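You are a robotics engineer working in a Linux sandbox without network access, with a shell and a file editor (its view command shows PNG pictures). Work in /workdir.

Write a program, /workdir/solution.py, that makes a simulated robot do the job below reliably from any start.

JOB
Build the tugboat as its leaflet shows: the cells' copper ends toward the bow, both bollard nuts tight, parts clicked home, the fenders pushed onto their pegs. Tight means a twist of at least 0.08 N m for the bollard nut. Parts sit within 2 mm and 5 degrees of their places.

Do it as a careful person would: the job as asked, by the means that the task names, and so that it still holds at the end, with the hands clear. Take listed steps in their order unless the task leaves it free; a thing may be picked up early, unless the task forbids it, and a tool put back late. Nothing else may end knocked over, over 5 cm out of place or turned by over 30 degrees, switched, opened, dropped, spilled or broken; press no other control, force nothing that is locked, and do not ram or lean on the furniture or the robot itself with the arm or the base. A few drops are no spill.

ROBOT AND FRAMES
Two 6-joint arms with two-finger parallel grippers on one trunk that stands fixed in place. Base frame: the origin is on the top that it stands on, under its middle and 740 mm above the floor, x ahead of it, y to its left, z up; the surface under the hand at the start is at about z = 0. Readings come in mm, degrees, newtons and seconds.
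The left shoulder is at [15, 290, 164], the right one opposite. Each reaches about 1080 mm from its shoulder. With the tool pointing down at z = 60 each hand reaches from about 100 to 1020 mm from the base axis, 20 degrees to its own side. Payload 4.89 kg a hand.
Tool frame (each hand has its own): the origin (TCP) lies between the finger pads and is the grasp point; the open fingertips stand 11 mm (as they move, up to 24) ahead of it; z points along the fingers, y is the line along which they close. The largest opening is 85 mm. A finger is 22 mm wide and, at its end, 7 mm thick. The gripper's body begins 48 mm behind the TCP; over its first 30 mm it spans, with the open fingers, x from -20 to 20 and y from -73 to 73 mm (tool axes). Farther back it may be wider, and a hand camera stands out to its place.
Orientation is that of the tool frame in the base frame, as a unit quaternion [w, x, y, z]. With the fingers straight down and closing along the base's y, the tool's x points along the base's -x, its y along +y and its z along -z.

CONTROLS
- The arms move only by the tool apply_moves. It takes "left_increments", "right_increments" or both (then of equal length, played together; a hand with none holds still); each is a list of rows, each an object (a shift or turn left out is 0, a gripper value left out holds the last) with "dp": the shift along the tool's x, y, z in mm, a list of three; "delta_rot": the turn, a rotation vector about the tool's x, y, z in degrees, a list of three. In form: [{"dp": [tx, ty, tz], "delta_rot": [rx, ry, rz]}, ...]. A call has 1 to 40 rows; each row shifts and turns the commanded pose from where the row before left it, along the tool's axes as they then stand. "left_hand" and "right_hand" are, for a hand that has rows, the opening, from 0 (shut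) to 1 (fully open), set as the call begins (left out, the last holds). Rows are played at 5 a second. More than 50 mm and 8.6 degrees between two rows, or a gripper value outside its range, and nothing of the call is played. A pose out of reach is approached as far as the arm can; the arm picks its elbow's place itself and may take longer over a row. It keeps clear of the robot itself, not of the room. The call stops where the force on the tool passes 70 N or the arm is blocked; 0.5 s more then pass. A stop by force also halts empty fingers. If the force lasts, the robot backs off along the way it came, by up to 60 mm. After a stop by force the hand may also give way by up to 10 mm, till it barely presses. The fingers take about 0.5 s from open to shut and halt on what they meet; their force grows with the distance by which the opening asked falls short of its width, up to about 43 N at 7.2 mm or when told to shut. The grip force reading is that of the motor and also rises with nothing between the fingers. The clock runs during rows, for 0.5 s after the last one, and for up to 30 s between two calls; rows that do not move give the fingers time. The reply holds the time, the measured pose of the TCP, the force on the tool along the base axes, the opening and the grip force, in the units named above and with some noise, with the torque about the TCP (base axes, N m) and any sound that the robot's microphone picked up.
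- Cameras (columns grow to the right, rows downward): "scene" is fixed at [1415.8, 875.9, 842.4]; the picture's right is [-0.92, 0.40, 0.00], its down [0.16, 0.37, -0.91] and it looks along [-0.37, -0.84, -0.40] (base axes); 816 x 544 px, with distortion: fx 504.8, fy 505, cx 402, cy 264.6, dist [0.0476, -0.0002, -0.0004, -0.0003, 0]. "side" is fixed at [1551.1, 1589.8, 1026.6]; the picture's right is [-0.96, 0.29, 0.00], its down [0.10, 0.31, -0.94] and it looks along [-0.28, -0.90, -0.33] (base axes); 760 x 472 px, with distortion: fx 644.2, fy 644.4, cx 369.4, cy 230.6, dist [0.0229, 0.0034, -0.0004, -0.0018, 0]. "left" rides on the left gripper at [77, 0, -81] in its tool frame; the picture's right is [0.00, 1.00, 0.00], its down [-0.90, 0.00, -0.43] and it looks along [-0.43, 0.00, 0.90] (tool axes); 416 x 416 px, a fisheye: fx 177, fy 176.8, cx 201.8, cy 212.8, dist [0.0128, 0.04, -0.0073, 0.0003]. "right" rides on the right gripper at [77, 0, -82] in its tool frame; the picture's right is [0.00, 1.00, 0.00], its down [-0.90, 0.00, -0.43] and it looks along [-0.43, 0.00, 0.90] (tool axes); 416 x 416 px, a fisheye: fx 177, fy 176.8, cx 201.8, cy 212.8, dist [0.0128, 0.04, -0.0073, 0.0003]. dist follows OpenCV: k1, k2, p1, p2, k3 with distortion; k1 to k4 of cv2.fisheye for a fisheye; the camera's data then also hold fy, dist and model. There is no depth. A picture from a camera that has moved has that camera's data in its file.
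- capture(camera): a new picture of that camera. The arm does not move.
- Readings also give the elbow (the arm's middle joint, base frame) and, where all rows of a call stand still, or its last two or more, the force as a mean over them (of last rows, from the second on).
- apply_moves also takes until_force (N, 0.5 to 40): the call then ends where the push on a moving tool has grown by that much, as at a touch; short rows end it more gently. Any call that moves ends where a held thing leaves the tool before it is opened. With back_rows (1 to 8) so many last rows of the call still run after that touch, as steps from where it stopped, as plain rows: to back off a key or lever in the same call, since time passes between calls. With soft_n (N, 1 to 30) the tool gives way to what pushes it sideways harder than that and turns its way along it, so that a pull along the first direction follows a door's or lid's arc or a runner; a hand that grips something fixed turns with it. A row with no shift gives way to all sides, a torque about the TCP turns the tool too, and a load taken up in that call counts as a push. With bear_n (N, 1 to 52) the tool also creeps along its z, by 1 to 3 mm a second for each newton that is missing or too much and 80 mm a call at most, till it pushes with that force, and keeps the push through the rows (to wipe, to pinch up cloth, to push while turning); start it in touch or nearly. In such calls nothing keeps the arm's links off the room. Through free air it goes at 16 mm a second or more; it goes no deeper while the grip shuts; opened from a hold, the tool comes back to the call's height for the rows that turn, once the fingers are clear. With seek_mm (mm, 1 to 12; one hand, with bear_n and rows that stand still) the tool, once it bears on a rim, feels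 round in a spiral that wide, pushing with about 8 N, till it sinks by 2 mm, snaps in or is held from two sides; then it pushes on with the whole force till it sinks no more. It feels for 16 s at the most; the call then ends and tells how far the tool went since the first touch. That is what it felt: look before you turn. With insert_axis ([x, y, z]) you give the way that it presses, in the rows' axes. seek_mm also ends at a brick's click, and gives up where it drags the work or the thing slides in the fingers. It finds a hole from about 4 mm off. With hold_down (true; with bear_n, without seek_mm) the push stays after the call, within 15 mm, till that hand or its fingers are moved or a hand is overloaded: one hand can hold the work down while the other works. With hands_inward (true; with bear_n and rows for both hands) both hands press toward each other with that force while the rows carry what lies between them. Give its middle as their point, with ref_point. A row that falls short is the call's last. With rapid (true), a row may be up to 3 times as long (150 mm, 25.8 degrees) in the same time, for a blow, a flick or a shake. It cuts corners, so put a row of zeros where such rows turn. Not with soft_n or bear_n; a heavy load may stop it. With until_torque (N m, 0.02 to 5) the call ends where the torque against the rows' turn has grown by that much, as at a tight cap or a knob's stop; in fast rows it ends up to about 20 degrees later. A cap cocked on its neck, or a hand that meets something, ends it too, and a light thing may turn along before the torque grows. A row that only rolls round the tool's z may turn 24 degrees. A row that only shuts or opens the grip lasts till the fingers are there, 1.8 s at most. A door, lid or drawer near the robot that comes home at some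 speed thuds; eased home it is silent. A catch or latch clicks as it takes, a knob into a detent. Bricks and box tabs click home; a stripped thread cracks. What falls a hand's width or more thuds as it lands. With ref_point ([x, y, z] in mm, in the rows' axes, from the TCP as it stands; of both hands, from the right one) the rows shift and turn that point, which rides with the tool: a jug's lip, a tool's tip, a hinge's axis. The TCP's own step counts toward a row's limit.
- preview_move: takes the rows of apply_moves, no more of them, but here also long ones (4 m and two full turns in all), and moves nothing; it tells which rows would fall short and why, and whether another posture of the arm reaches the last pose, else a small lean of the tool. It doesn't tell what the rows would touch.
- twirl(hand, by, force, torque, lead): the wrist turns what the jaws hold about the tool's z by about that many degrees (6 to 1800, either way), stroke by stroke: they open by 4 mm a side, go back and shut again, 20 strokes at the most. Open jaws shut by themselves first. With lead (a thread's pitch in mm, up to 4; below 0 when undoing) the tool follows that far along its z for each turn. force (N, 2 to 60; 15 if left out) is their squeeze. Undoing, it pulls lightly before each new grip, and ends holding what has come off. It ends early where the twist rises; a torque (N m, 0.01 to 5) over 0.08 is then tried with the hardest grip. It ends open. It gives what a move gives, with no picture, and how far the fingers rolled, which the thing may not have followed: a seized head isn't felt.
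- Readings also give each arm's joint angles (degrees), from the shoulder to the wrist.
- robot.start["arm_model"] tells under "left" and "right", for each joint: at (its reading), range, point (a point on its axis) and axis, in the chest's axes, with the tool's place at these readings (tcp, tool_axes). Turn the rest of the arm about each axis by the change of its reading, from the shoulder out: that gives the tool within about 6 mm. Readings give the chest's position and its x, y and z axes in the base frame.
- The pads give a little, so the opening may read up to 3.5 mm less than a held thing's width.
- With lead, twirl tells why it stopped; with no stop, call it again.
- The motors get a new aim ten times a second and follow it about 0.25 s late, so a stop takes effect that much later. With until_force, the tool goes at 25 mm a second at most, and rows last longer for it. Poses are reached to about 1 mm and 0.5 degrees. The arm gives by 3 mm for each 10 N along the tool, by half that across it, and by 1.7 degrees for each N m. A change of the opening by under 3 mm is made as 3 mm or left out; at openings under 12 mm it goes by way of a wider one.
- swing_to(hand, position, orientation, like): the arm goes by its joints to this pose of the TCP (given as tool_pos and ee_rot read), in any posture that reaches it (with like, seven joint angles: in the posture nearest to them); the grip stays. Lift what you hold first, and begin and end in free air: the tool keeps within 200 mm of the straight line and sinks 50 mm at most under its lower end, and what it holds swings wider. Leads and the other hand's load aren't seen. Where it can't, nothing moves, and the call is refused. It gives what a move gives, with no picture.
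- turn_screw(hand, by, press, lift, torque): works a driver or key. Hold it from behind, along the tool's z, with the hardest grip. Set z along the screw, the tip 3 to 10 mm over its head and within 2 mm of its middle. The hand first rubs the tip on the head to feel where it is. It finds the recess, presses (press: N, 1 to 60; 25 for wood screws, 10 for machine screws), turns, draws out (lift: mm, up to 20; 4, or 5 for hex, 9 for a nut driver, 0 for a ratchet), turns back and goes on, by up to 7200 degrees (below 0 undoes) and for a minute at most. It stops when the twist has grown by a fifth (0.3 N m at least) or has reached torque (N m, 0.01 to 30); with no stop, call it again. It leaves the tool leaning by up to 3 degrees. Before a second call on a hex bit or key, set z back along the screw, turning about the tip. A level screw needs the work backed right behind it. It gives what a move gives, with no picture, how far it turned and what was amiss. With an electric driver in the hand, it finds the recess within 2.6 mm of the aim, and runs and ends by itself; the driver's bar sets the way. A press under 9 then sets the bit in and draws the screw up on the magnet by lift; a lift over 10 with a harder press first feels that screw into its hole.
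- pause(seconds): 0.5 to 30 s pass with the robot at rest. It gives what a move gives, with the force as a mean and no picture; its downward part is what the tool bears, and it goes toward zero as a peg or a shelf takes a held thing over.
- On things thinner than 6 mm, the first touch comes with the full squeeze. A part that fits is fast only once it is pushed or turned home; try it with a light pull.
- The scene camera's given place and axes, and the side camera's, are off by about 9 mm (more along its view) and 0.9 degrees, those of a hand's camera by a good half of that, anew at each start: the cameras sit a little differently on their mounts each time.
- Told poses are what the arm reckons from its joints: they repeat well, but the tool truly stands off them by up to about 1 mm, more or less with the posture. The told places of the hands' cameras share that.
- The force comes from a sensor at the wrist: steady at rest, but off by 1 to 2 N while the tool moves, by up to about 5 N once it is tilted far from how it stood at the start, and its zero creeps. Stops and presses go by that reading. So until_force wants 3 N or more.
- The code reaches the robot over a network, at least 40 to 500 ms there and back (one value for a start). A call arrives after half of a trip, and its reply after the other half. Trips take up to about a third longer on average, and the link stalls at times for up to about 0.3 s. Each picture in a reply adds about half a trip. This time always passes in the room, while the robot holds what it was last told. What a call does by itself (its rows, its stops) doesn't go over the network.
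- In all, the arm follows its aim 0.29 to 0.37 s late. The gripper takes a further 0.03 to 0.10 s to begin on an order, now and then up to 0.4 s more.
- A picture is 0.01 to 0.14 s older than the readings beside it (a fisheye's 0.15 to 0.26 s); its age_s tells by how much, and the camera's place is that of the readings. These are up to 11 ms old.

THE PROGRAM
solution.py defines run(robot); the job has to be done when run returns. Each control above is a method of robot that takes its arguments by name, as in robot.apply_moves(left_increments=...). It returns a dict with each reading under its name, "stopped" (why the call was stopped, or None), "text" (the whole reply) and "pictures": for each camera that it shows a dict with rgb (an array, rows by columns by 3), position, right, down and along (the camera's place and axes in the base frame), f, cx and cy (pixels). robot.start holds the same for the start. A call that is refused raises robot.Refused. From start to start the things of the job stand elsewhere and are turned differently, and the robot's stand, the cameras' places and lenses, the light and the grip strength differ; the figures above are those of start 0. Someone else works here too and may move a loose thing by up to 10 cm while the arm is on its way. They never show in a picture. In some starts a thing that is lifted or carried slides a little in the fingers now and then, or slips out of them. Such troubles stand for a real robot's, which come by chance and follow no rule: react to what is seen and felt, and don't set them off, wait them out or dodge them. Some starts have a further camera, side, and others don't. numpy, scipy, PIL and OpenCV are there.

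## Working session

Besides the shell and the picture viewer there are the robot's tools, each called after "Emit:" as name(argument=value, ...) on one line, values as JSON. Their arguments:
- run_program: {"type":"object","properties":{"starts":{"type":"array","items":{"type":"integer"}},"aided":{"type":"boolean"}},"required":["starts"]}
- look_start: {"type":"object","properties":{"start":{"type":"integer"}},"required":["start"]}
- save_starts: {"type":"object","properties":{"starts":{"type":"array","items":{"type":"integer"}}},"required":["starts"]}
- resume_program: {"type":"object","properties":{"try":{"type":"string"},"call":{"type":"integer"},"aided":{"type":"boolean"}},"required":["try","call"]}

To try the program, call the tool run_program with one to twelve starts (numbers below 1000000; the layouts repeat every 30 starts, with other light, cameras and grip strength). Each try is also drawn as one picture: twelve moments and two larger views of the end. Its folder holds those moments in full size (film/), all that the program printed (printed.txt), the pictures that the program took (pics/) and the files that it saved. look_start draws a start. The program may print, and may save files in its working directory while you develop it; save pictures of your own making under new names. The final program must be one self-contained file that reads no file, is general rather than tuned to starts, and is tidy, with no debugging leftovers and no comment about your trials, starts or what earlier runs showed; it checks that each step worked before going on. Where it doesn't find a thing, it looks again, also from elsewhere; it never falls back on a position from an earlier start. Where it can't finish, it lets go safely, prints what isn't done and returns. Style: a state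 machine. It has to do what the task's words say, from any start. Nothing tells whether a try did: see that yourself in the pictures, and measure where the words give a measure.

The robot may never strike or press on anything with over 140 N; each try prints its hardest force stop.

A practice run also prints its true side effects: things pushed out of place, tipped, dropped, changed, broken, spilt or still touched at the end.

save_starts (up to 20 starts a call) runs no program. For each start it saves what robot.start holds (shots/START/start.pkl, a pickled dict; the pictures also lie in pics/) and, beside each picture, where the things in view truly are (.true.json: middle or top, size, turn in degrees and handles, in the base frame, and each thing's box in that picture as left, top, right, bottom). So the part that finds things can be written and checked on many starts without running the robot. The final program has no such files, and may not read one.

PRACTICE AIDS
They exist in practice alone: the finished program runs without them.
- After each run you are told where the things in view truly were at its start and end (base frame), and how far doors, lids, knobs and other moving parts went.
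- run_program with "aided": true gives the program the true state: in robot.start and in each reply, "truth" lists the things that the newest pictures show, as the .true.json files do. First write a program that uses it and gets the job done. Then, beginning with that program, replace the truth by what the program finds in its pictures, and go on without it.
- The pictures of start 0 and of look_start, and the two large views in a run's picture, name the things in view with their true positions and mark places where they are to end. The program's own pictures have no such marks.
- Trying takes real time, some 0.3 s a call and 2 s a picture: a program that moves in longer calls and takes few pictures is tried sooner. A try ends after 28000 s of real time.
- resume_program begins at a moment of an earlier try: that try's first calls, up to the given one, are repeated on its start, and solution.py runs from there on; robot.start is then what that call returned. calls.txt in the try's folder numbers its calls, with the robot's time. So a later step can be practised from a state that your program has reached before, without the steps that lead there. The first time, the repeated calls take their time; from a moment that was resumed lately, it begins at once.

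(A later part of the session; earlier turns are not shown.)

```bash
cd /workdir && cat src/70_plan.py dev/hook.py
```

```text
# ---------------------------------------------------------------------------------------------
# Choosing how to hold a part
# ---------------------------------------------------------------------------------------------

STEEPEST = 56.0
DETOUR, TURN_OVER = 14.0, 40.0
OPEN_TO_LEAVE = 6


@dataclass(eq=False)
class Grasp:
    """The tool's pose in a part's frame, the fingers' width on it and before, and its riskiness."""
    tool: np.ndarray
    width: int
    opening: int
    cost: float = 0.0


@functools.lru_cache(maxsize=None)
def grasps(kind):
    found = []
    for (point, axis, width), sign in itertools.product(kind.grips, (1, -1)):
        frame, across = shift(*point), np.roll(axis, 1)
        frame[:3, :3] = np.column_stack([np.cross(sign * axis, across), sign * axis, across])
        by_ends = kind.round and axis is EZ
        for degrees in np.arange(0, 15 if by_ends else 360, 7.5):
            turned = frame @ turn(EY, degrees)
            for depth, aside, spare in itertools.product((3, 4.5, 7, 11), (0, 4, -4, 7, -7), (12, 6)):
                cost = 10 / depth + 0.04 * aside ** 2 + 0.5 * (12 - spare) + 3 * by_ends
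                found.append(Grasp(turned @ shift(aside, 0, depth - tip_lead(width)), width, width + spare, cost))
    return found


def leaning(poses, options, most=STEEPEST):
    """The cost of the tool's lean, for each pose of a part and each grasp."""
    upward = np.array(poses)[:, 2, :3] @ np.array([grasp.tool[:3, 2] for grasp in options]).T
    degrees = np.degrees(np.arccos(np.clip(-upward, -1, 1)))
    return np.where(degrees <= most, 0.05 * degrees + 0.0015 * degrees ** 2, np.inf)


def lowest(poses, options):
    """How high the lowest fingertip corner stands, for each pose of a part and each grasp."""
    tips = np.array([[(x, y * (grasp.width / 2 + 4), tip_lead(grasp.width), 1) for x in (-11, 11) for y in (-1, 1)]
                     for grasp in options])
    return np.einsum("pi,gij,gkj->pgk", np.array(poses)[:, 2], [grasp.tool for grasp in options], tips, optimize=True).min(2)


def lack(room):
    """The cost of having so little room."""
    return np.where(room > -0.5, 1.5 * np.maximum(3 - room, 0) ** 2, np.inf)


def fall(rests, options):
    """From how high a part has to be let go for the fingers to keep off the mat, and the cost."""
    height = np.maximum(3 - lowest(rests, options), 0)
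    return height, np.where(height < 7.5, height, np.inf) + leaning(rests, options)


def detours(seat):
    """Each way to lay a part down, with the cost of the turns that it then still needs."""
    ups = [guise[2, :3] for guise in guises(seat.kind, seat.pose)]
    rests = [resting(seat.kind, down, 0) for down in seat.kind.downs]
    return [(DETOUR + TURN_OVER * round(min(angle(rest[2, :3], up) for up in ups) / 90), guises(seat.kind, rest))
            for rest in rests]


def squeeze(tool, width, opening, way, others):
    """The cost of the room that the hand lacks at a pose and on its way there."""
    room = min(3.0, carry(tool, gripper(width).corners)[:, 2].min())
    for wide, back in ((width, 0), (opening, 0), (opening, 12), (opening, 35)):
        if room > -0.5:
            room = min(room, gap(gripper(wide), shift(*-back * way) @ tool, others, 3))
    return float(lack(room))


class Planner(Shop):
    """Weighs hands, grasps and places against each other."""

    def __init__(self, robot):
        super().__init__(robot)
        self.shunned = []

    def strain(self, hand, tool):
        """The cost of a pose to an arm. Poses like one that led to trouble cost more."""
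        room = self.arm_gap(hand, tool)
        if room < -25:
            return np.inf
        failures = sum(who is hand and np.linalg.norm((tool - old)[:3, 3]) < 30
                       and np.linalg.norm(spin(inverse(old) @ tool)) < 25 for who, old in self.shunned)
        return (0.5 * max(0.0, 10 - room) + 3 * max(0.0, -room)
                + 0.004 * max(0.0, -hand.side * tool[1, 3]) + 5 * failures)

    def easiest(self, hand, grasp, poses, limit, hindrance, most=STEEPEST):
        """Of some poses of a part, the one at which a hand holds it most easily, with the cost."""
        leans, best = leaning(poses, [grasp], most)[:, 0], (np.inf, None)
        tools = [pose @ grasp.tool for pose in poses]
        costs = [lean + self.strain(hand, tool) if lean < limit else np.inf for lean, tool in zip(leans, tools)]
        for index in np.argsort(costs, kind="stable"):
            if costs[index] >= min(limit, best[0]) - 0.05:
                break
            cost = costs[index] + hindrance(poses[index], tools[index])
            if cost < min(limit, best[0]):
                best = cost, poses[index]
        return best

    def picking(self, hand, grasp, part, limit):
        others = self.others(part)

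        def hindrance(pose, tool):
            if gap(gripper(grasp.opening), tool, [part.placed], 2) < 1.5:
                return np.inf
            return squeeze(tool, grasp.width, grasp.opening, way_in(tool), others) + 12 * abs(tool[2, 1])

        return self.easiest(hand, grasp, guises(part.kind, part.pose), limit, hindrance)

    def seating(self, hand, grasp, seat, others, limit):
        way = self.boat.pose[:3, :3] @ seat.way

        def hindrance(pose, tool):
            cost = squeeze(tool, grasp.width, grasp.width + OPEN_TO_LEAVE, way, others)
            return cost + self.backing(hand, tool, seat)[0] if seat.kind is FENDER and cost < limit else cost

        return self.easiest(hand, grasp, guises(seat.kind, self.boat.pose @ seat.pose), limit, hindrance, seat.lean)

    def backing(self, hand, tool, seat):
        """The pose in which the other hand's shut fingers back the peg opposite a fender's."""
        helper, best = self.other(hand), (np.inf, None)
        place = self.boat.pose @ shift(*seat.pose[:3, 3] * (1, 0, 1) + (PEG_END + 1) * seat.way - EZ)
        for tilt, lean in itertools.product((10, 20, 30), (0, 15, 30, 45)):
            pose = place @ turn(EY, helper.side * lean) @ stance(
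                (0, 0, 0), heading(-seat.way), tilt, (-11, 0, tip_lead(0)))
            room = min(self.apart(hand, tool, pose), self.apart(hand, raised(tool, 30), pose))
            cost = self.strain(helper, pose) + 0.5 * max(0.0, 25 - room) + 0.02 * (tilt + lean)
            if room > 8 and cost < best[0] and gap(gripper(0), pose, [self.boat.placed], 1) > 0:
                best = cost, pose
        return best

    def free_spots(self, hand, near, others):
        """The roomiest places on the mat that a hand gets to easily."""
        ticks = [np.arange(-half - 6, half + 9, 6) for half in MAT_HALF]
        points = carry(self.fixtures[WORKMAT].pose, list(itertools.product(*ticks, [0.0])))
        free = np.abs(ground(points, others)[0] - MAT_TOP) < 0.7
        room = 6 * cv2.distanceTransform(free.reshape(len(ticks[0]), -1).astype(np.uint8), cv2.DIST_L2, 5).ravel()
        merit, spots = np.minimum(room, 60) - 0.04 * np.linalg.norm(points - near, axis=1), []
        merit[room < 20] = -np.inf
        while len(spots) < 4 and merit.max() > -np.inf:
            spot = points[merit.argmax()]
            merit[np.linalg.norm(points - spot, axis=1) < 45] = -np.inf
            if self.strain(hand, stance(spot + 30 * EZ, 0)) < 1:
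                spots.append(spot)
        return spots

    def laying(self, hand, grasp, seat, spots, others, limit):
        """The best place and way to lay a part down, so as to take it anew."""
        def hindrance(pose, tool):
            if gap(seat.kind.shape, raised(pose, 6), others, 5) < 4.5 or abs(tool[2, 1]) > 0.2:
                return np.inf
            return squeeze(tool, grasp.width, grasp.width + OPEN_TO_LEAVE, -EZ, others)

        best = np.inf, None
        for cost, rests in sorted(detours(seat), key=lambda detour: detour[0]):
            heights, costs = (column[:, 0] for column in fall(rests, [grasp]))
            rest = raised(rests[costs.argmin()], heights[costs.argmin()])
            for rank, spot in enumerate(spots):
                extra = cost + heights[costs.argmin()] + 0.3 * rank
                if cost + costs.min() + 0.3 * rank < min(limit, best[0]):
                    poses = [shift(*spot) @ turn(EZ, yaw) @ rest for yaw in range(0, 360, 30)]
                    own, pose = self.easiest(hand, grasp, poses, min(limit, best[0]) - extra, hindrance)
                    best = best if pose is None else (extra + own, pose)
        return best

    def choose_grasp(self, part, seat):
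        """The hand, the grasp and the part's matching pose that get it to its seat most easily."""
        options, others = grasps(part.kind), self.others(part)
        poses, floor = guises(part.kind, part.pose), carry(part.pose, part.kind.shape.corners)[:, 2].min()
        floor = min(floor, ground(part.middle + np.insert(circle((0, 0), 12, 8), 2, 0, axis=1), others)[0].min())
        picks = (leaning(poses, options) + lack(lowest(poses, options) - floor)).min(0) + [g.cost for g in options]
        direct = leaning(guises(seat.kind, seat.pose), options, seat.lean).min(0)
        later = np.min([cost + fall(rests, options)[1].min(0) for cost, rests in detours(seat)], axis=0)
        spots = {hand: self.free_spots(hand, part.middle, others) for hand in self.hands}
        hands = sorted(self.hands, key=lambda hand: -hand.side * part.middle[1])
        bounds, best, plan = np.concatenate([picks + direct, picks + later]), 150.0, None
        for index in np.argsort(bounds):
            if bounds[index] > best - 0.3:
                break
            grasp, onward = options[index % len(options)], bounds[index] - picks[index % len(options)]
            for hand in hands:
                cost, pose = self.picking(hand, grasp, part, best - grasp.cost - onward)
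                left = best - grasp.cost - cost
                if pose is not None:
                    cost += grasp.cost + (self.seating(hand, grasp, seat, others, left) if index < len(options) else
                                          self.laying(hand, grasp, seat, spots[hand], others, left))[0]
                if cost < best:
                    best, plan = cost, (hand, grasp, pose)
        if plan is None:
            raise Trouble(f"no way to take the {part.kind.name}")
        return plan

import pickle, time, inspect, os, sys
np.set_printoptions(suppress=True, precision=1, linewidth=200)
_n = [0]; _calls = [0]; _B = [None]; _state = ['']; _truth = {}
KN = {k.name: k for k in [k for g in ALIKE for k in g] + [WORKMAT, BENCHTOP, LEAFLET]}
_tr = open('trace.txt', 'w', buffering=1)
def log(*a): print(*a, file=_tr)
def _dump(self):
    return dict(boat=self.boat and self.boat.pose, fix={k.name: t.pose for k, t in self.fixtures.items()}, loose=[(t.kind.name, t.pose) for t in self.loose], done=self.done, fitted=self.fitted,
                cams={h.name: (h.camera.mount, h.camera.cast) for h in self.hands}, surveys=self.surveys)
def _s(self, hand):
    r = self.robot.capture(camera=hand.name); p = r["pictures"][hand.name]; _calls[0] += 1
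    q = dict(p); q['tool'] = (hand.pose[:3, 3], hand.pose[:3, :3]); q['width'] = hand.opening; q['truth'] = r.get('truth')
    if q['truth']: _truth['now'] = q['truth']
    q['state'] = dict(_dump(self), mount=hand.camera.mount, cast=hand.camera.cast, load=hand.load and (hand.load.kind.name, hand.load.pose))
    pickle.dump(q, open(f'v{_n[0]:03d}_{hand.name[0]}_{_state[0]}.pkl', 'wb')); _n[0] += 1
    v = View(p, hand.camera, hand.pose, hand.opening); v.truth = q['truth']; return v
Body.snap = _s
_note = Body.note
def _nt(self, r):
    _calls[0] += 1
    x = [k + ' ' + str(v) for k, v in r.items() if 'leant' in k]
    if x: log('   LEANT', x, r['clock'], r['left_tool_pos'], r['right_tool_pos']); print('LEANT', _state[0], r['clock'])
    self.clock = r['clock']
    try: return _note(self, r)
    finally:
        fs = [f for f in inspect.stack(0)[1:5] if f.function in ('feel', 'bear', 'twirl')]
        extra = {k: v for k, v in r.items() if not k.startswith(('left', 'right', 'chest', 'text', 'clock', 'stopped', 'pictures', 'truth'))}
        if fs or r['stopped'] or extra:
            f = fs[-1] if fs else None; h = f.frame.f_locals['hand'] if f else self.hand or self.left
            what = (f.function + str(f.frame.f_locals.get('force', '')) + ('seek' if 'seek_mm' in f.frame.f_locals.get('options', {}) else '')) if f else 'go'
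            e = ''
            if _state[0] in ('insert', 'start_nut', 'tighten') and h is self.hand and h.grasp: e = f'err {(h.pose - self.seated_tool())[:3, 3] @ self.boat.pose[:3, :3]}'
            else: e = f'at {h.pose[:3, 3]}'
            log(f"    {what} {h.name[0]} {e} F{h.force} w{h.opening}", (r['stopped'] or '')[:150].replace('the force on the tool changed by as much as was asked; the commanded pose now lies on the row', 'TOUCH|').split('|')[0].replace('stopped in row', 'row'), extra or '')
Body.note = _nt
def _true(kind, at):
    c = [t for t in _truth.get('now', []) if t['name'].endswith(kind.name)]
    return min(c, key=lambda t: np.linalg.norm(t['centre'] - at)) if c else None
def _wrap(name, f):
    def g(self):
        _state[0] = name; t0 = time.process_time(); v0 = _n[0]; done = self.done
        if name == 'choose': pickle.dump(dict(_dump(self), model=self.model), open(f'c{_calls[0]:04d}_{self.done}.st', 'wb'))
        try: nxt = f(self)
        except Exception as e:
            log(f'  {name} TROUBLE {e!r} t{getattr(self, "clock", 0):.0f} v{v0}'); print(f'#{done} {name}: {e}'); raise
        info = ''
        if name == 'tick_off': return nxt
        if name == 'choose':
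            if self.done < len(SEATS): log(f'== {self.done} {self.seat.name} call {_calls[0]} t{getattr(self, "clock", 0):.0f}')
            return nxt
        if name in ('examine', 'hunt') and self.part:
            t = _true(self.part.kind, self.part.middle)
            info = f'{self.part.kind.name} {self.part.middle} up {self.part.pose[2, :3].round(2).tolist()}' + (f" dtrue {t['centre'] - self.part.middle} tilt {t['tilt']}" if t else '')
        if name in ('pick', 'align') and self.hand.load:
            h = self.hand; m = h.load.middle; t = _true(h.load.kind, carry(h.pose, m))
            info = f'{h.name[0]} tilt {slant(h.pose):.0f} yaw {heading(-h.pose[:2, 0]):.0f} load {m} ry {spin(h.load.pose).round(0)}'
            if name == 'align': info = info.split(' ry')[0] + ' slip %.2f/%.2f %s %s' % self.report + f' boat {self.boat.pose[:2, 3]} {heading(self.boat.pose[:2, 0]):.1f}' + (f" dtrue {(t['centre'] - carry(h.pose, m)) @ h.pose[:3, :3]}" if t else '')
        if name == 'check':
            s = SEATS[done]; t = _true(s.kind, (self.boat.pose @ s.pose)[:3, 3]); o, a, r = self.report
            info = f'off {o} ang {a:.1f} share {r:.2f}' + (f" true {carry(inverse(self.boat.pose), t['centre']) - carry(s.pose, s.kind.shape.middle)}" if t else '')
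        if name != 'route': log(f'  {name}>{nxt and nxt.__name__} v{v0} cpu{time.process_time() - t0:.0f} {info}')
        return nxt
    g.__name__ = name
    return g
for _k, _f in list(vars(Builder).items()):
    if inspect.isfunction(_f) and list(inspect.signature(_f).parameters) == ['self'] and _k not in ('shortfall', 'note_fixtures'): setattr(Builder, _k, _wrap(_k, _f))
_init = Builder.__init__
def _i(self, robot):
    st = None
    if os.path.exists('/workdir/dev/resume.txt') and robot.start['clock'] > 5:
        f = open('/workdir/dev/resume.txt').read().strip(); st = pickle.load(open(f, 'rb')); robot.start['arm_model'] = st['model']
        _calls[0] = int(os.path.basename(f)[1:5])
    _init(self, robot); self.model = robot.start['arm_model']
    if st:
        self.done, self.surveys = st['done'], st['surveys']; self.boat = Thing(boat_with(SEATS[:self.done]), st['boat'])
        self.fixtures = {KN[k]: Thing(KN[k], x) for k, x in st['fix'].items()}; self.loose = [Thing(KN[k], x) for k, x in st['loose']]
        for h in self.hands: h.camera.mount, h.camera.cast = st['cams'][h.name]
        self.wake = self.resume = self.choose
Builder.__init__ = _i
```

```bash
cd /workdir && cat src/30_view.py
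```

```text
# ---------------------------------------------------------------------------------------------
# Pictures, and fitting shapes to them
# ---------------------------------------------------------------------------------------------

# How the paints look under neutral light. A colour is given by its redness, its yellowness and its
# brightness against the surroundings; a paint by streaks: share, both ends, spread of tint and light.
LOOKS = {
    MAT: [(0.85, (-0.14, 0.09, -0.05), (-0.16, 0.09, 0.05), 0.018, 0.12),
          (0.15, (-0.09, 0.16, -0.1), (-0.2, 0.08, -0.3), 0.03, 0.25)],
    BENCH: [(0.7, (-0.01, 0.04, -0.05), (-0.02, 0.02, 0.08), 0.017, 0.12),
            (0.3, (-0.02, 0, -0.05), (0.08, 0.17, 0), 0.025, 0.18)],
    WHITE: [(0.5, (0, 0.05, 0.2), (0, 0, 0.9), 0.025, 0.2),
            (0.5, (0.06, 0.12, 0.3), (-0.05, 0.12, -0.3), 0.03, 0.2)],
    BLACK: [(0.6, (0.06, 0.07, -1.1), (0.02, 0.03, -0.5), 0.025, 0.35),
            (0.3, (-0.07, 0.08, -1.4), (-0.03, 0.07, -0.3), 0.08, 0.2),
            (0.15, (0.03, 0.05, -0.4), (0, 0.02, 0.5), 0.025, 0.3)],
    YELLOW: [(0.8, (0, 0.35, 0.3), (0.32, 1.11, -0.2), 0.045, 0.32),
             (0.2, (-0.02, 0.08, 0.6), (0, 0.35, 0.3), 0.04, 0.3)],
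    RED: [(1, (0.33, 0.22, -0.1), (1.37, 0.66, -0.12), 0.04, 0.3)],
    GREEN: [(1, (-0.3, 0.15, -0.09), (-0.75, 0.22, -0.35), 0.055, 0.3)],
    COPPER: [(1, (0.08, 0.28, -0.1), (0.64, 0.92, -0.36), 0.057, 0.33)],
    TAN: [(0.3, (0, 0, 0.55), (0, 0.2, 0.25), 0.03, 0.2),
          (0.7, (-0.04, 0.17, 0.2), (0.35, 0.6, -0.05), 0.03, 0.25)],
    STEEL: [(0.4, (0, 0, 0.9), (0.05, 0.1, 0), 0.03, 0.25),
            (0.6, (-0.19, 0.09, -0.65), (0.03, 0.05, -0.2), 0.035, 0.25)],
    BLUE: [(1, (-0.03, -0.2, 0.3), (-0.5, -1.17, -0.54), 0.045, 0.35)],
    CREAM: [(1, (-0.01, 0.04, 0.7), (0.02, 0.22, -0.3), 0.04, 0.2)],
    GREY: [(1, (0.01, 0.02, 0.6), (0.02, 0.04, -0.2), 0.025, 0.25)],
    WOOD: [(1, (0.2, 0.2, 0.1), (0.9, 0.7, -0.2), 0.15, 0.35)],
}
MAT_TINT = np.array([0.95, 1.11, 0.94])
COLOUR_AXES = (np.linspace(-1.5, 2.0, 141), np.linspace(-1.6, 1.3, 88), np.linspace(-1.8, 1.2, 16))


def streak(colours, start, end, tint, light):
    """The density, at these colours, of a paint that lies between two colours."""
    spread = np.array([tint, tint, light])
    way, off = np.subtract(end, start) / spread, (colours - start) / spread
    off = off - np.clip(off @ way / (way @ way), 0, 1)[:, None] * way
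    return (1 + (off ** 2).sum(1) / 6) ** -4.5 / spread.prod() / (1 + np.linalg.norm(way) / 2.7)


@functools.lru_cache(maxsize=None)
def densities():
    """For each paint, how common each colour is on it."""
    grid = np.stack(np.meshgrid(*COLOUR_AXES, indexing="ij"), -1).reshape(-1, 3)
    table = np.full((NOTHING + 1, len(grid)), 0.02, np.float32)
    for paint, streaks in LOOKS.items():
        table[paint] += sum(share * streak(grid, *rest) for share, *rest in streaks)
    table[ANY], table[NOTHING] = table[WHITE:ANY].max(0), table[:ANY].mean(0)
    return table


def sample(image, uv):
    """Bilinear values of an image at any array of pixel places."""
    flat = np.asarray(uv, np.float32).reshape(-1, 2)
    count = len(flat)
    rows = np.resize(flat, (count // 1024 + 1, 1024, 2)) if count else np.zeros((1, 1, 2), np.float32)
    values = cv2.remap(image, rows, None, cv2.INTER_LINEAR, borderMode=cv2.BORDER_REPLICATE)
    return values.reshape(-1, *image.shape[2:])[:count].reshape(*np.shape(uv)[:-1], *image.shape[2:])


def sureness(strength):
    return strength ** 2 / (strength ** 2 + 0.07 ** 2)


@dataclass(eq=False)
class Camera:
    """What has been learnt about a hand camera: how it sits on its mount, and its colour cast."""
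    mount: np.ndarray = field(default_factory=lambda: np.eye(4))
    cast: np.ndarray = field(default_factory=lambda: np.ones(3))


class View:
    """A picture from a hand camera, with the place it was taken from."""

    FIELD = 63.0
    WAYS = 8

    def __init__(self, picture, camera, tool, opening):
        self.rgb = np.asarray(picture["rgb"], np.uint8)
        self.focal = np.array([picture["f"], picture["fy"]])
        self.centre = np.array([picture["cx"], picture["cy"]])
        self.bend = np.array(picture["dist"], float)
        self.told = shift(*picture["position"])
        axes = np.column_stack([picture[key] for key in ("right", "down", "along")])
        self.told[:3, :3] = Rotation.from_matrix(axes).as_matrix()
        self.camera, self.tool, self.opening = camera, tool, round(min(opening, WIDEST))
        self.smooth = cv2.GaussianBlur(self.rgb.astype(np.float32), (0, 0), 0.6)
        self.level = cv2.GaussianBlur(self.smooth.mean(2), (0, 0), 2.0) + 25
        self.carried = [(gripper(self.opening, 0.5), tool)]
        self.layers, self.drawn = {}, None

    @property
    def pose(self):
        return self.told @ self.camera.mount

    @property
    def eye(self):
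        return self.pose[:3, 3]

    def _bent(self, theta):
        k, t2 = self.bend, theta * theta
        return theta * (1 + t2 * (k[0] + t2 * (k[1] + t2 * (k[2] + t2 * k[3]))))

    def pixels(self, points):
        pose = self.pose
        local = (points - pose[:3, 3]) @ pose[:3, :3]
        out = np.maximum(np.hypot(local[..., 0], local[..., 1]), 1e-9)
        scale = self._bent(np.minimum(np.arctan2(out, local[..., 2]), 1.6)) / out
        return local[..., :2] * scale[..., None] * self.focal + self.centre

    def flow(self, points):
        """The pixels of points, and how these move with each axis of space."""
        uv = self.pixels(points + np.vstack([np.zeros(3), 0.2 * np.eye(3)])[:, None])
        return uv[0], ((uv[1:] - uv[0]) / 0.2).transpose(1, 2, 0)

    def shows(self, points):
        """Which points lie in the lens's field and are not behind the gripper."""
        pose = self.pose
        inside = unit(points - pose[:3, 3]) @ pose[:3, 2] > np.cos(np.radians(self.FIELD))
        inside[inside] = ~hidden(points[inside], pose[:3, 3], *self.carried[0])
        return inside

    def features(self):
        """Redness, yellowness and brightness against the surroundings, for each pixel."""
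        whiteness = np.clip((self.smooth.min(2, keepdims=True) - 215) / 35, 0, 1)
        rgb = self.smooth / (self.camera.cast.astype(np.float32) ** (1 - whiteness))
        grey = rgb.mean(2) + 8
        small = cv2.resize(np.minimum(grey, 255).astype(np.uint8), None, fx=0.25, fy=0.25)
        around = cv2.resize(cv2.medianBlur(small, 21), grey.shape[::-1])
        brightness = np.log(grey / np.maximum(around, 8)) + 0.35 * whiteness[..., 0] ** 2
        red, green, blue = rgb.transpose(2, 0, 1)
        return (red - green) / grey, ((red + green) / 2 - blue) / grey, brightness

    def colours(self):
        """Each pixel's column in the table of densities."""
        index = 0
        for values, axis in zip(self.features(), COLOUR_AXES):
            cell = np.clip(np.rint((values - axis[0]) / (axis[1] - axis[0])), 0, len(axis) - 1)
            index = index * len(axis) + cell.astype(np.int32)
        return index.ravel()

    def ridges(self):
        """For each of a few directions and each pixel, how surely an edge is crossed there."""
        du, dv = (cv2.Sobel(self.smooth, cv2.CV_32F, *d, scale=0.125) for d in ((1, 0), (0, 1)))
        uu, uv, vv = ((a * b).sum(2) for a, b in ((du, du), (du, dv), (dv, dv)))
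        maps = []
        for c, s in circle((0, 0), 1, 2 * self.WAYS)[:self.WAYS].astype(np.float32):
            over = np.maximum(c * c * uu + 2 * c * s * uv + s * s * vv, 0)
            steep = np.sqrt(over) - 0.8 * np.sqrt(np.maximum(uu + vv - over, 0))
            maps.append((255 * sureness(np.maximum(steep, 0) / self.level)).astype(np.uint8).ravel())
        return np.array(maps)

    def rays(self):
        """The directions, in the camera's frame, of every other pixel of every other row."""
        v, u = np.mgrid[:self.level.shape[0]:2, :self.level.shape[1]:2] + 0.5
        flat = (np.column_stack([u.ravel(), v.ravel()]) - self.centre) / self.focal
        thetas = np.linspace(0, 1.5, 100)
        theta = np.interp(np.linalg.norm(flat, axis=1), self._bent(thetas), thetas)[:, None]
        return np.hstack([unit(flat) * np.sin(theta), np.cos(theta)]).astype(np.float32)

    def backdrop(self, others):
        """For each pixel, how far off the known (shape, pose) pairs are, and their paint."""
        others = [*others, *self.carried]
        keys = [(shape, (inverse(pose) @ self.pose).tobytes()) for shape, pose in others]
        if self.drawn is None or self.drawn[0] != keys:
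            depths, paints = np.full(len(self.rays), np.inf, np.float32), np.full(len(self.rays), NOTHING, np.uint8)
            for key, (shape, pose) in zip(keys, others):
                if key not in self.layers:
                    depth, paint = sight(np.zeros(3), self.rays, [(shape, inverse(self.pose) @ pose)])
                    met = np.flatnonzero(np.isfinite(depth)).astype(np.int32)
                    self.layers[key] = met, depth[met].astype(np.float32), paint[met].astype(np.uint8)
                met, depth, paint = self.layers[key]
                first = depth < depths[met]
                depths[met[first]], paints[met[first]] = depth[first], paint[first]
            rows, columns = self.level.shape
            self.drawn = keys, *(a.reshape(rows // 2, columns // 2).repeat(2, 0).repeat(2, 1).ravel()
                                 for a in (depths, paints))
        return self.drawn[1:]

    def sees(self, points, others):
        """Which points are shown and not behind any of the known things."""
        depths = self.backdrop(others)[0][self.cells(self.pixels(points))]
        return self.shows(points) & (depths > np.linalg.norm(points - self.eye, axis=1) - 4)

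    def odds(self, paints, cells, others):
        """How much the pixels speak for these paints rather than for what is known to be there."""
        table, colours = densities(), self.colours[cells]
        otherwise = 0.7 * table[self.backdrop(others)[1][cells], colours] + 0.3 * table[NOTHING, colours]
        return np.log(np.minimum(table[paints, colours] / otherwise, 12) + 0.1)

    def cells(self, uv):
        """Flat indices of the nearest pixels."""
        rows, columns = self.level.shape
        whole = (uv + 0.5).astype(np.int32)
        return np.clip(whole[..., 1], 0, rows - 1) * columns + np.clip(whole[..., 0], 0, columns - 1)

    def find_edges(self, uv, across, reach):
        """How far along its normal the picture's edge lies from each pixel, and how sure that is."""
        steps = np.arange(-reach - 1.5, reach + 1.6, 0.5)
        places = uv[:, None] + across[:, None] * steps[:, None]
        beside = np.column_stack([across[:, 1], -across[:, 0]])[:, None]
        left, middle, right = (sample(self.smooth, places + k * beside) for k in (-1, 0, 1))
        profile = (left + 2 * middle + right) / 4
        over = np.linalg.norm(profile[:, 4:] - profile[:, :-4], axis=-1) / 2
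        steep = np.maximum(over - 0.3 * np.linalg.norm(right - left, axis=-1)[:, 2:-2], 0)
        peak = (steep[:, 1:-1] >= steep[:, :-2]) & (steep[:, 1:-1] > steep[:, 2:])
        strength = steep[:, 1:-1] / sample(self.level, uv)[:, None]
        merit = peak * np.sqrt(strength) * np.exp(-0.5 * (steps[3:-3] / (0.7 * reach)) ** 2)
        best, rows = merit.argmax(1), np.arange(len(uv))
        before, at, after = (steep[rows, best + k] for k in range(3))
        fine = 0.5 * (before - after) / np.minimum(before - 2 * at + after, -1e-6)
        return steps[best + 3] + 0.5 * np.clip(fine, -1, 1), peak[rows, best] * sureness(strength[rows, best])


def sight(eye, rays, others):
    """How far each ray goes before it meets one of some (shape, pose) pairs, and the paint there."""
    depths, paints = np.full(len(rays), np.inf), np.full(len(rays), NOTHING)
    for shape, pose in others:
        middle = carry(pose, shape.middle) - eye
        near = np.flatnonzero(middle @ middle - np.maximum(rays @ middle, 0) ** 2 < shape.radius ** 2)
        if len(near):
            depth, paint = shape.cast(carry(inverse(pose), eye), rays[near] @ pose[:3, :3])
            first = depth < depths[near]
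            depths[near[first]], paints[near[first]] = depth[first], paint[first]
    return depths, paints


def hidden(points, eye, shape, pose):
    return sight(eye, unit(points - eye), [(shape, pose)])[0] < np.linalg.norm(points - eye, axis=1) - 1.5


class Outline:
    """The edge points of a placed shape that a view shows."""

    def __init__(self, shape, pose, view, others=()):
        eye = carry(inverse(pose), view.eye)
        points, ways = shape.edges(eye)
        beside = np.cross(ways, unit(points - eye))
        both_sides = points + 0.45 * unit(beside) * np.array([1, -1])[:, None, None]
        depth, paints = (a.reshape(2, -1) for a in shape.cast(eye, unit(both_sides.reshape(-1, 3) - eye)))
        seen = depth.max(0) > np.linalg.norm(points - eye, axis=1) - 0.7
        seen &= np.linalg.norm(beside, axis=1) > 0.25
        seen[seen] = view.sees(carry(pose, points[seen]), others)
        self.index = np.flatnonzero(seen)
        self.points = carry(pose, points[seen])
        self.uv, self.flow = view.flow(self.points)
        way = np.einsum("nij,nj->ni", self.flow, ways[seen] @ pose[:3, :3].T)
        self.length = np.linalg.norm(way, axis=1) * shape.spacing
        self.across = unit(way[:, ::-1] * (1, -1))
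        self.contrast = paints[0, seen] != paints[1, seen]

    def equations(self, view, reach, about):
        """Rows, pixel errors and weights that tie a small motion about a point to the picture."""
        error, sure = view.find_edges(self.uv, self.across, reach)
        gradient = np.einsum("ni,nij->nj", self.across, self.flow)
        rows = np.hstack([gradient, np.radians(np.cross(self.points - about, gradient))])
        return rows, error, sure * np.where(self.contrast, 1.0, 0.35) / (1 + (error / (0.3 * reach)) ** 2)


def displaced(uv, flow, levers, steps):
    """The pixels of points after each of many small motions."""
    motion = np.concatenate([flow, np.radians(np.cross(levers[:, None], flow))], axis=2)
    moves = steps.astype(np.float32) @ motion.reshape(-1, 6).T.astype(np.float32)
    return uv.astype(np.float32) + moves.reshape(len(steps), -1, 2)


def scores(shape, pose, views, steps=np.zeros((1, 6)), others=()):
    """How well the pictures bear out a shape after each small step, and the most they could."""
    about = carry(pose, shape.middle)
    total, most = np.zeros(len(steps)), 0.0
    for view in views:
        edge = Outline(shape, pose, view, others)
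        cells = view.cells(displaced(edge.uv, edge.flow, edge.points - about, steps))
        way = np.rint(np.arctan2(edge.across[:, 1], edge.across[:, 0]) / np.pi * view.WAYS).astype(int)
        weight, bar = edge.length * np.where(edge.contrast, 1, 0.5), np.where(edge.contrast, 0.4, 0.25)
        total += (view.ridges[way % view.WAYS, cells] / np.float32(255) - bar) @ weight
        most += (1 - bar) @ weight

        eye = carry(inverse(pose), view.eye)
        skin = shape.skin[((eye - shape.skin[:, :3]) * shape.skin[:, 3:6]).sum(1) > 0]
        thinning = 1 + len(skin) // 400
        skin = skin[::thinning]
        points = carry(pose, skin[:, :3])
        seen = view.sees(points, others) & ~hidden(points, view.eye, shape, pose) & (skin[:, 7] != ANY)
        skin, points = skin[seen], points[seen]
        uv, flow = view.flow(points)
        normals = skin[:, 3:6] @ pose[:3, :3].T
        pixels = np.abs((np.cross(flow[:, 0], flow[:, 1]) * normals).sum(1)) * skin[:, 6] * thinning
        cells = view.cells(displaced(uv, flow, points - about, steps))
        pixels *= min(0.1, 0.3 * edge.length.sum() / (pixels.sum() + 1))
        total += view.odds(skin[:, 7].astype(int), cells, others) @ pixels
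        most += 2 * pixels.sum()
    return total, most


def fit(shape, pose, views, slack, others=(), reaches=(2.5, 2, 1.5), axes=np.eye(3)):
    """Draw a pose onto the pictures' edges. Slack is how far it may go along and about the axes."""
    frame = np.kron(np.eye(2), axes)
    prior = frame @ np.diag(3 / np.square(slack)) @ frame.T
    gone = np.zeros(6)
    for reach in reaches:
        about = carry(pose, shape.middle)
        normal, pull = prior.copy(), -prior @ gone
        for view in views:
            rows, error, weight = Outline(shape, pose, view, others).equations(view, reach, about)
            normal += (rows.T * weight) @ rows
            pull += rows.T @ (weight * error)
        step = np.linalg.solve(normal, pull)
        pose, gone = nudge(pose, step, about), gone + step
    return pose


def climb(shape, pose, views, spread, others=(), rounds=5, cost=None, axes=np.eye(3)):
    """Search round a pose, ever more finely, for the one that the pictures bear out best."""
    dice = np.random.default_rng(0)
    for level in range(rounds):
        throws = dice.normal(size=(400, 6)) * (dice.random((400, 6)) < 0.7) * np.sign(spread)
        throws[0] = 0
        steps = (throws * spread * 0.65 ** level) @ np.kron(np.eye(2), axes.T)
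        total, most = scores(shape, pose, views, steps, others)
        if cost:
            total = total - most * cost(pose, steps)
        best = np.argsort(-total)[:8]
        alike = best[(np.abs(throws[best] - throws[best[0]]) <= 1.5).all(1)]
        pose = nudge(pose, steps[alike].mean(0), carry(pose, shape.middle))
    return pose


def calibrate(shape, pose, views):
    """Correct a camera's mount from its views of a standing thing, and return that thing's pose."""
    camera, about = views[0].camera, carry(pose, shape.middle)
    slack = np.array([20, 20, 0.3, 0.02, 0.02, 10, 6, 6, 6, 1, 1, 1])
    marks = shape.corners[::20]
    seen = [climb(shape, pose, [view], [8, 8, 5, 1, 1, 1.5], rounds=7) for view in views]
    pixels = np.array([view.pixels(carry(place, marks)) for view, place in zip(views, seen)])

    def misses(step):
        camera.mount = nudge(np.eye(4), step[6:], np.zeros(3))
        points = carry(nudge(pose, step[:6], about), marks)
        return np.append(np.array([view.pixels(points) for view in views]) - pixels, step / slack)

    gone = least_squares(misses, np.zeros(12), loss="soft_l1", x_scale=slack).x
    misses(gone)
    pose = nudge(pose, gone[:6], about)
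    prior = np.diag(3 / slack ** 2)
    for reach in (4, 3, 2.5, 2, 2, 1.5, 1.5):
        about = carry(pose, shape.middle)
        normal, pull = prior.copy(), -prior @ gone
        for view in views:
            rows, error, weight = Outline(shape, pose, view).equations(view, reach, about)
            from_eye = rows[:, 3:] + np.radians(np.cross(about - view.eye, rows[:, :3]))
            rows = np.hstack([rows, -rows[:, :3] @ view.pose[:3, :3], -from_eye @ view.pose[:3, :3]])
            normal += (rows.T * weight) @ rows
            pull += rows.T @ (weight * error)
        step = np.linalg.solve(normal, pull)
        pose, gone = nudge(pose, step[:6], about), gone + step
        camera.mount = camera.mount @ nudge(np.eye(4), step[6:], np.zeros(3))
    return pose
```

```bash
cd /workdir && cat src/40_find.py; cat tmp/lib.py tmp/show.py tmp/d3.py
```

```text
# ---------------------------------------------------------------------------------------------
# Finding things
# ---------------------------------------------------------------------------------------------

GRID = 3.0
SURE = 0.3


@dataclass(eq=False)
class Thing:
    kind: Kind
    pose: np.ndarray

    @property
    def placed(self):
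        return self.kind.shape, self.pose

    @property
    def middle(self):
        return carry(self.pose, self.kind.shape.middle)

    def overlaps(self, other):
        return any(a.kind.shape.distance(carry(inverse(a.pose), b.middle[None]))[0] < 2
                   for a, b in ((self, other), (other, self)))


def ground(points, others):
    """The level and the paint of whatever is uppermost at each point's place on the bench."""
    eye = np.append(points[:, :2].mean(0), 2e4)
    rays = unit(points * (1, 1, 0) - eye)
    depths, paints = sight(eye, rays, others)
    return np.maximum(eye[2] + depths * rays[:, 2], 0), paints


def mismatch(kind, a, b):
    """The angle between two poses of a part, leaving out the turns that don't change it."""
    twins = [a] + [a @ twin for twin in kind.twins]
    if kind.round:
        return min(angle(twin[:3, 2], b[:3, 2]) for twin in twins)
    return min(np.linalg.norm(spin(inverse(twin) @ b)) for twin in twins)


def guises(kind, pose):
    """All the poses that are the same to a part. Those of a round one begin with its y level."""
    twins = [pose] + [pose @ twin for twin in kind.twins]
    if not kind.round:
        return twins
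    return [twin @ turn(EZ, heading(-twin[2, :2]) + roll) for twin in twins for roll in range(0, 360, 15)]


def resting(kind, down, yaw):
    """The pose of a part that lies on a level surface with its middle over the origin."""
    axis = np.cross(down, -EZ)
    tip = turn(unit(axis) if axis.any() else EX, angle(np.array(down, float), -EZ))
    pose = turn(EZ, yaw) @ tip @ shift(*-kind.shape.middle)
    return shift(z=-carry(pose, kind.shape.corners)[:, 2].min()) @ pose


@functools.lru_cache(maxsize=None)
def restings(kind):
    poses = []
    for down, yaw in itertools.product(kind.downs, range(0, 360, 30)):
        pose = resting(kind, down, yaw)
        if all(mismatch(kind, pose, other) > 12 for other in poses):
            poses.append(pose)
    return poses


def unrest(kind, others):
    """A cost for steps from a pose that leave a part afloat, sunk in or leaning for no reason."""
    def cost(pose, steps):
        points = carry(pose, kind.shape.cloud[::1 + len(kind.shape.cloud) // 250])
        levels, _ = ground(points, others)
        turns = np.radians(steps[:, 3:])
        rise = steps[:, 2:3] + turns @ np.cross(points - carry(pose, kind.shape.middle), EZ).T
        gap = (points[:, 2] - levels + rise).min(1) / 3
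        downs = unit(np.cross(turns, EZ) - EZ) @ pose[:3, :3]
        if kind.round:
            downs = np.column_stack([np.hypot(downs[:, 0], downs[:, 1]), 0 * gap, downs[:, 2]])
        known = unit(np.array(kind.downs, float))
        known = np.vstack([known, *(carry(twin, known) for twin in kind.twins)])
        lean = np.linalg.norm(downs[:, None] - known, axis=2).min(1) / (0.6 if np.ptp(levels) > 3 else 0.12)
        return 0.15 * gap ** 2 / (1 + gap ** 2) + 0.12 * lean ** 2 / (1 + lean ** 2)
    return cost


def nearest(views, point, count):
    """The views that show a point, the closest first."""
    showing = [view for view in views if view.shows(point[None])[0]]
    return sorted(showing, key=lambda view: np.linalg.norm(view.eye - point))[:count]


class Patch:
    """A stretch of the bench, and the pixels at which some views show it."""

    def __init__(self, views, middle, half, others, ceiling=22.0):
        ticks = [np.arange(m - h, m + h + 1, GRID) for m, h in zip(middle, half)]
        self.size = tuple(map(len, ticks))
        self.points = np.array(list(itertools.product(*ticks, [0.0])))
        self.points[:, 2], paints = ground(self.points, others)
        self.open = (self.points[:, 2] < ceiling) & (paints != WOOD)
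        self.views, self.samples = views, []
        over = self.points + 9 * EZ
        for view in views:
            seen = np.flatnonzero(view.sees(over, others) & self.open)
            weight = (200 / np.linalg.norm(over[seen] - view.eye, axis=1)) ** 4
            self.samples.append((seen, weight, view.cells(view.pixels(over[seen]))))

    def spots(self, kind, count, others):
        """The likeliest places for a kind of part."""
        areas = np.bincount(kind.shape.skin[:, 7].astype(int), kind.shape.skin[:, 6])[:ANY]
        paints = np.flatnonzero(areas > 0.1 * areas.sum())[:, None]
        total, weights = np.full(len(self.points), -0.05), np.full(len(self.points), 0.05)
        for view, (seen, weight, cells) in zip(self.views, self.samples):
            total[seen] += weight * np.maximum(view.odds(paints, cells, others).max(0), -1)
            weights[seen] += weight
        merit = (total / weights).reshape(self.size)
        merit = cv2.GaussianBlur(merit, (0, 0), 0.33 * kind.shape.radius / GRID).ravel()
        spots = []
        while len(spots) < count and merit.max() > -0.8:
            spots.append(self.points[merit.argmax()])
            merit[np.linalg.norm((self.points - spots[-1])[:, :2], axis=1) < max(kind.shape.radius, 18)] = -9
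        return spots


def rate(kind, pose, views, others):
    """What the pictures say for a part that lies so, and that as a share of the most they could."""
    total, most = scores(kind.shape, pose, views, others=others)
    total = total[0] - most * unrest(kind, others)(pose, np.zeros((1, 6)))[0]
    return total, total / (most + 20)


def polish(kind, pose, views, others, rough=1.0):
    spread = rough * np.array([2.5, 2.5, 2.5, 8, 8, 8]) * np.repeat([1, min(1, 25 / kind.shape.radius)], 3)
    return climb(kind.shape, pose, views, spread, others, cost=unrest(kind, others))


def identify(kind, spot, views, others, kept=4):
    """The pose in which a part best explains the pictures of a spot, with its rating."""
    reach = 6 + 0.3 * min(kind.shape.radius, 50)
    ticks = np.linspace(-reach, reach, 9)
    steps = np.array(list(itertools.product(ticks, ticks, (0,), (0,), (0,), (-10, 0, 10))))
    around = spot + np.insert(circle((0, 0), 0.6 * kind.shape.radius, 8), 2, 0, axis=1)
    levels = np.unique(np.round(np.quantile(ground(around, others)[0], (0.15, 0.85)) / 4.5) * 4.5)
    trials = []
    for rest, level in itertools.product(restings(kind), levels):
        pose = shift(*spot[:2], level) @ rest
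        total, _ = scores(kind.shape, pose, views[:3], steps, others)
        trials.append((total.max(), nudge(pose, steps[total.argmax()], carry(pose, kind.shape.middle))))
    picked = []
    for _, pose in sorted(trials, key=lambda trial: -trial[0]):
        if len(picked) < kept and all(mismatch(kind, pose, other) > 25 for other in picked):
            picked.append(pose)
    poses = [polish(kind, pose, views, others) for pose in picked]
    pose = polish(kind, max(poses, key=lambda p: rate(kind, p, views, others)[0]), views, others, 0.6)
    return *rate(kind, pose, views, others), pose


def recognise(kinds, spot, views, others, kept=4):
    """Which of some kinds best explains the pictures of a spot: its share, and the thing."""
    finds = [(identify(kind, spot, views, others, kept), kind) for kind in kinds]
    (_, share, pose), kind = max(finds, key=lambda find: find[0][0])
    return share, Thing(kind, pose)


def search(wanted, patch, others):
    """The likeliest things on a patch, up to the wanted number of each kind."""
    finds, tried = [], []

    def best(least):
        things = []
        for share, thing in sorted(finds, key=lambda find: -find[0]):
            room = sum(other.kind is thing.kind for other in things) < wanted[thing.kind]
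            if share > least and room and not any(thing.overlaps(other) for other in things):
                things.append(thing)
        return things

    total = sum(wanted.values())
    ranked = itertools.zip_longest(*(patch.spots(kind, total + 4, others) for kind in wanted))
    for spot in (spot for rank in ranked for spot in rank if spot is not None):
        views = nearest(patch.views, spot, 4)
        if len(best(1.8 * SURE)) < total and len(views) > 1 and all(np.linalg.norm(spot - s) > 12 for s in tried):
            tried.append(spot)
            finds.append(recognise(wanted, spot, views, others))
    return best(0.6 * SURE)


def take_stock(wanted, patch, mat, others):
    """Search the rack, then group by group, so that each find explains its part of the pictures."""
    racked = []
    for slot in RACK:
        views = nearest(patch.views, (mat @ slot)[:3, 3], 4)
        pose = climb(FENDER.shape, mat @ slot, views, (1, 1, 1, 3, 3, 3), others)
        racked.append((rate(FENDER, pose, views, others)[1], pose))
    racked = sorted(racked, key=lambda find: -find[0])[:wanted[FENDER]]
    things = [Thing(FENDER, pose) for share, pose in racked if share > SURE]
    wanted = wanted - Counter({FENDER: len(things)})
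    for group in ALIKE:
        known = others + [thing.placed for thing in things]
        things += search({kind: wanted[kind] for kind in group if wanted[kind]}, patch, known)
    return things


def level_out(thing, views, others):
    """The exact pose of a thing. One that lies nearly flat on level ground lies quite flat."""
    kind, pose = thing.kind, fit(thing.kind.shape, thing.pose, views, (1, 1, 1, 3, 3, 3), others)
    points = carry(pose, kind.shape.corners)
    levels, _ = ground(points, others)
    for guise, down in itertools.product(guises(kind, pose), unit(np.array(kind.downs, float))):
        below = guise[:3, :3] @ down
        if angle(below, -EZ) < 4.5 and np.ptp(levels) < 1 and abs(points[:, 2].min() - levels[0]) < 2.5:
            pose = nudge(guise, np.r_[0, 0, 0, np.degrees(np.cross(below, -EZ))], thing.middle)
            pose = raised(pose, levels[0] - carry(pose, kind.shape.corners)[:, 2].min())
            return fit(kind.shape, pose, views, (1, 1, 0.1, 0.1, 0.1, 3), others)
    return pose


def balance(views, mat):
    """Learn a camera's colour cast from the green of the mat."""
    points = carry(mat, [(x, y, 0) for x in range(-140, 141, 10) for y in range(-300, 301, 10)])
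    colours = np.concatenate([sample(view.smooth, view.pixels(points[view.shows(points)])) for view in views])
    tints = colours / (colours.mean(1, keepdims=True) + 1)
    tint = np.median(tints, axis=0)
    tint = np.median(tints[np.linalg.norm(tints - tint, axis=1) < 0.1], axis=0)
    views[0].camera.cast = tint / tint.mean() / MAT_TINT
    for view in views:
        vars(view).pop("colours", None)


def find_fixtures(hull, views):
    """The poses of the bench's front edge, the mat and the leaflet, sought round the hull."""
    others = [(HULL.shape, hull)]
    x, y = hull[:2, 3]
    for kind, pose, spread in ((WORKMAT, shift(x + 62, y, MAT_TOP), (20, 20, 0, 0, 0, 2)),
                               (BENCHTOP, shift(x + 260, y), (40, 0, 0, 0, 0, 2)),
                               (LEAFLET, shift(x - 135, y / 2), (20, 50, 0, 0, 0, 4))):
        for rough in (1, 1, 0.4):
            pose = climb(kind.shape, pose, views, rough * np.array(spread), others)
        others.append((kind.shape, pose))
    return others
import sys,pickle,glob,os,time
SRC=sorted(glob.glob('/workdir/src/*.py'))
exec(compile(''.join(open(f).read() for f in SRC),'solution','exec'))
from PIL import Image
np.set_printoptions(suppress=True,precision=2,linewidth=160)
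def sheet(ims,cols,path):
    ims=list(ims)
    while len(ims)%cols: ims.append(np.zeros_like(ims[0]))
    Image.fromarray(np.vstack([np.hstack(ims[i:i+cols]) for i in range(0,len(ims),cols)])).save(path)
def load(pat,cam):
    V=[]
    for f in sorted(glob.glob(pat)):
        p=pickle.load(open(f,'rb'));T=shift(*p['tool'][0]);T[:3,:3]=p['tool'][1]
        v=View(p,cam,T,p['width']);v.name=f;v.truth=p.get('truth');V.append(v)
    return V
def crop(v,Tg,span,n,items=(),g=1.0,text=None):
    Tg=np.array(Tg,float);a=unit(Tg-v.eye);r=v.pose[:3,0]-a*(a@v.pose[:3,0])
    r=unit(r);d=np.cross(a,r);s=span/n
    jj,ii=np.meshgrid(np.arange(n)-n/2,np.arange(n)-n/2)
    uv=v.pixels(Tg+jj[...,None]*r*s+ii[...,None]*d*s).astype(np.float32)
    im=cv2.remap(v.rgb,uv,None,cv2.INTER_CUBIC);im=(255*(im/255)**g).astype(np.uint8).copy()
    for sh,T in items:
        o=Outline(sh,T,v);W=o.points-v.eye
        W=W*((np.linalg.norm(Tg-v.eye))/(W@a))[:,None]+v.eye-Tg
        for (x,y),c in zip(np.column_stack([W@r,W@d])/s+n/2,o.contrast):
            if abs(x)<3000 and abs(y)<3000: cv2.circle(im,(int(x*8),int(y*8)),7,(255,0,255) if c else (0,255,255),-1,cv2.LINE_AA,3)
    if text: cv2.putText(im,text,(2,12),0,0.42,(255,255,0),1,cv2.LINE_AA)
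    return im
def overlay(v,items,k=2):
    im=cv2.resize(v.rgb,None,fx=k,fy=k,interpolation=cv2.INTER_CUBIC)
    for sh,T in items:
        o=Outline(sh,T,v)
        for (x,y),c in zip((o.uv+.5)*k-.5,o.contrast): cv2.circle(im,(int(x*8),int(y*8)),5,(255,0,255) if c else (0,255,255),-1,cv2.LINE_AA,3)
    return im
def named(truth,n): return [t for t in truth if n in t['name']]
def run_views(d,pat='*'):
    fs=sorted(glob.glob(f'runs/{d}/v*.pkl'));cam={}
    for h in 'lr':
        g=[f for f in fs if os.path.basename(f)[5]==h]
        st=pickle.load(open(g[-1],'rb'))['state'];cam[h]=Camera(st['mount'],st['cast'])
    V=[]
    for f in sorted(glob.glob(f'runs/{d}/v{pat}.pkl')):
        v=load(f,cam[os.path.basename(f)[5]])[0];v.state=pickle.load(open(f,'rb'))['state'];v.name=os.path.basename(f)[:-4];V.append(v)
    return V
# usage: show.py run span kindname idx...   crops about the nearest truth of that kind (or the believed part), with and without overlay
exec(open('tmp/lib.py').read())
KN={k.name:k for k in [k for g in ALIKE for k in g]+[WORKMAT,BENCHTOP,LEAFLET]}
d,span,kn=sys.argv[1],float(sys.argv[2]),sys.argv[3];ims=[]
for i in sys.argv[4:]:
    v=run_views(d,f'{int(i):03d}*')[0];st=v.state;items=[]
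    aim=carry(v.tool,(20,0,50))
    c=[Thing(KN[k],p) for k,p in st['loose'] if kn in k]
    if st['load']: c=[Thing(KN[st['load'][0]],v.tool@st['load'][1])]
    if 'check' in v.name: s=SEATS[st['done']];c=[Thing(s.kind,st['boat']@s.pose)]
    t=min(c,key=lambda t:np.linalg.norm(t.middle-aim))
    tr=[x for x in v.truth or [] if kn in x['name']]
    x=min(tr,key=lambda x:np.linalg.norm(x['centre']-t.middle)) if tr else {}
    print(v.name,{k:x[k] for k in x if k in('centre','yaw','tilt','size')})
    n=int(os.environ.get('N',170));g=float(os.environ.get('G',0.7))
    ims.append(np.vstack([crop(v,t.middle,span,n,[t.placed] if j else [],g,text=None if j else v.name) for j in range(int(os.environ.get('R',1)))]))
sheet(ims,min(len(ims),int(os.environ.get('C',8))),'tmp/a.png')
__name__='x';exec(open('tmp/plan.py').read())
def planner(st):
    p=Planner(R);p.boat=Thing(boat_with(SEATS[:st['done']]),st['boat']);p.fixtures={KN[k]:Thing(KN[k],x) for k,x in st['fix'].items()};p.loose=[Thing(KN[k],x) for k,x in st['loose']];return p
if len(sys.argv)>1:
  for d,i,dz in (('011_start0',45,0),('011_start13',83,-25)):
    v=run_views(d,f'{i:03d}*')[0];p=planner(v.state);T=raised(v.tool,dz);b=p.right.posture(T)[1]
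    g=from_board(carry(inverse(p.fixtures[LEAFLET].pose),b[:,:3]))-b[:,3];k=g.argmin()
    print(d,T[:3,3],p.arm_gap(p.right,T),k,b[k],'leaf',p.fixtures[LEAFLET].pose[:3,3],spin(p.fixtures[LEAFLET].pose));print(b[24:41:2].round(), g[24:41:2].round())
```

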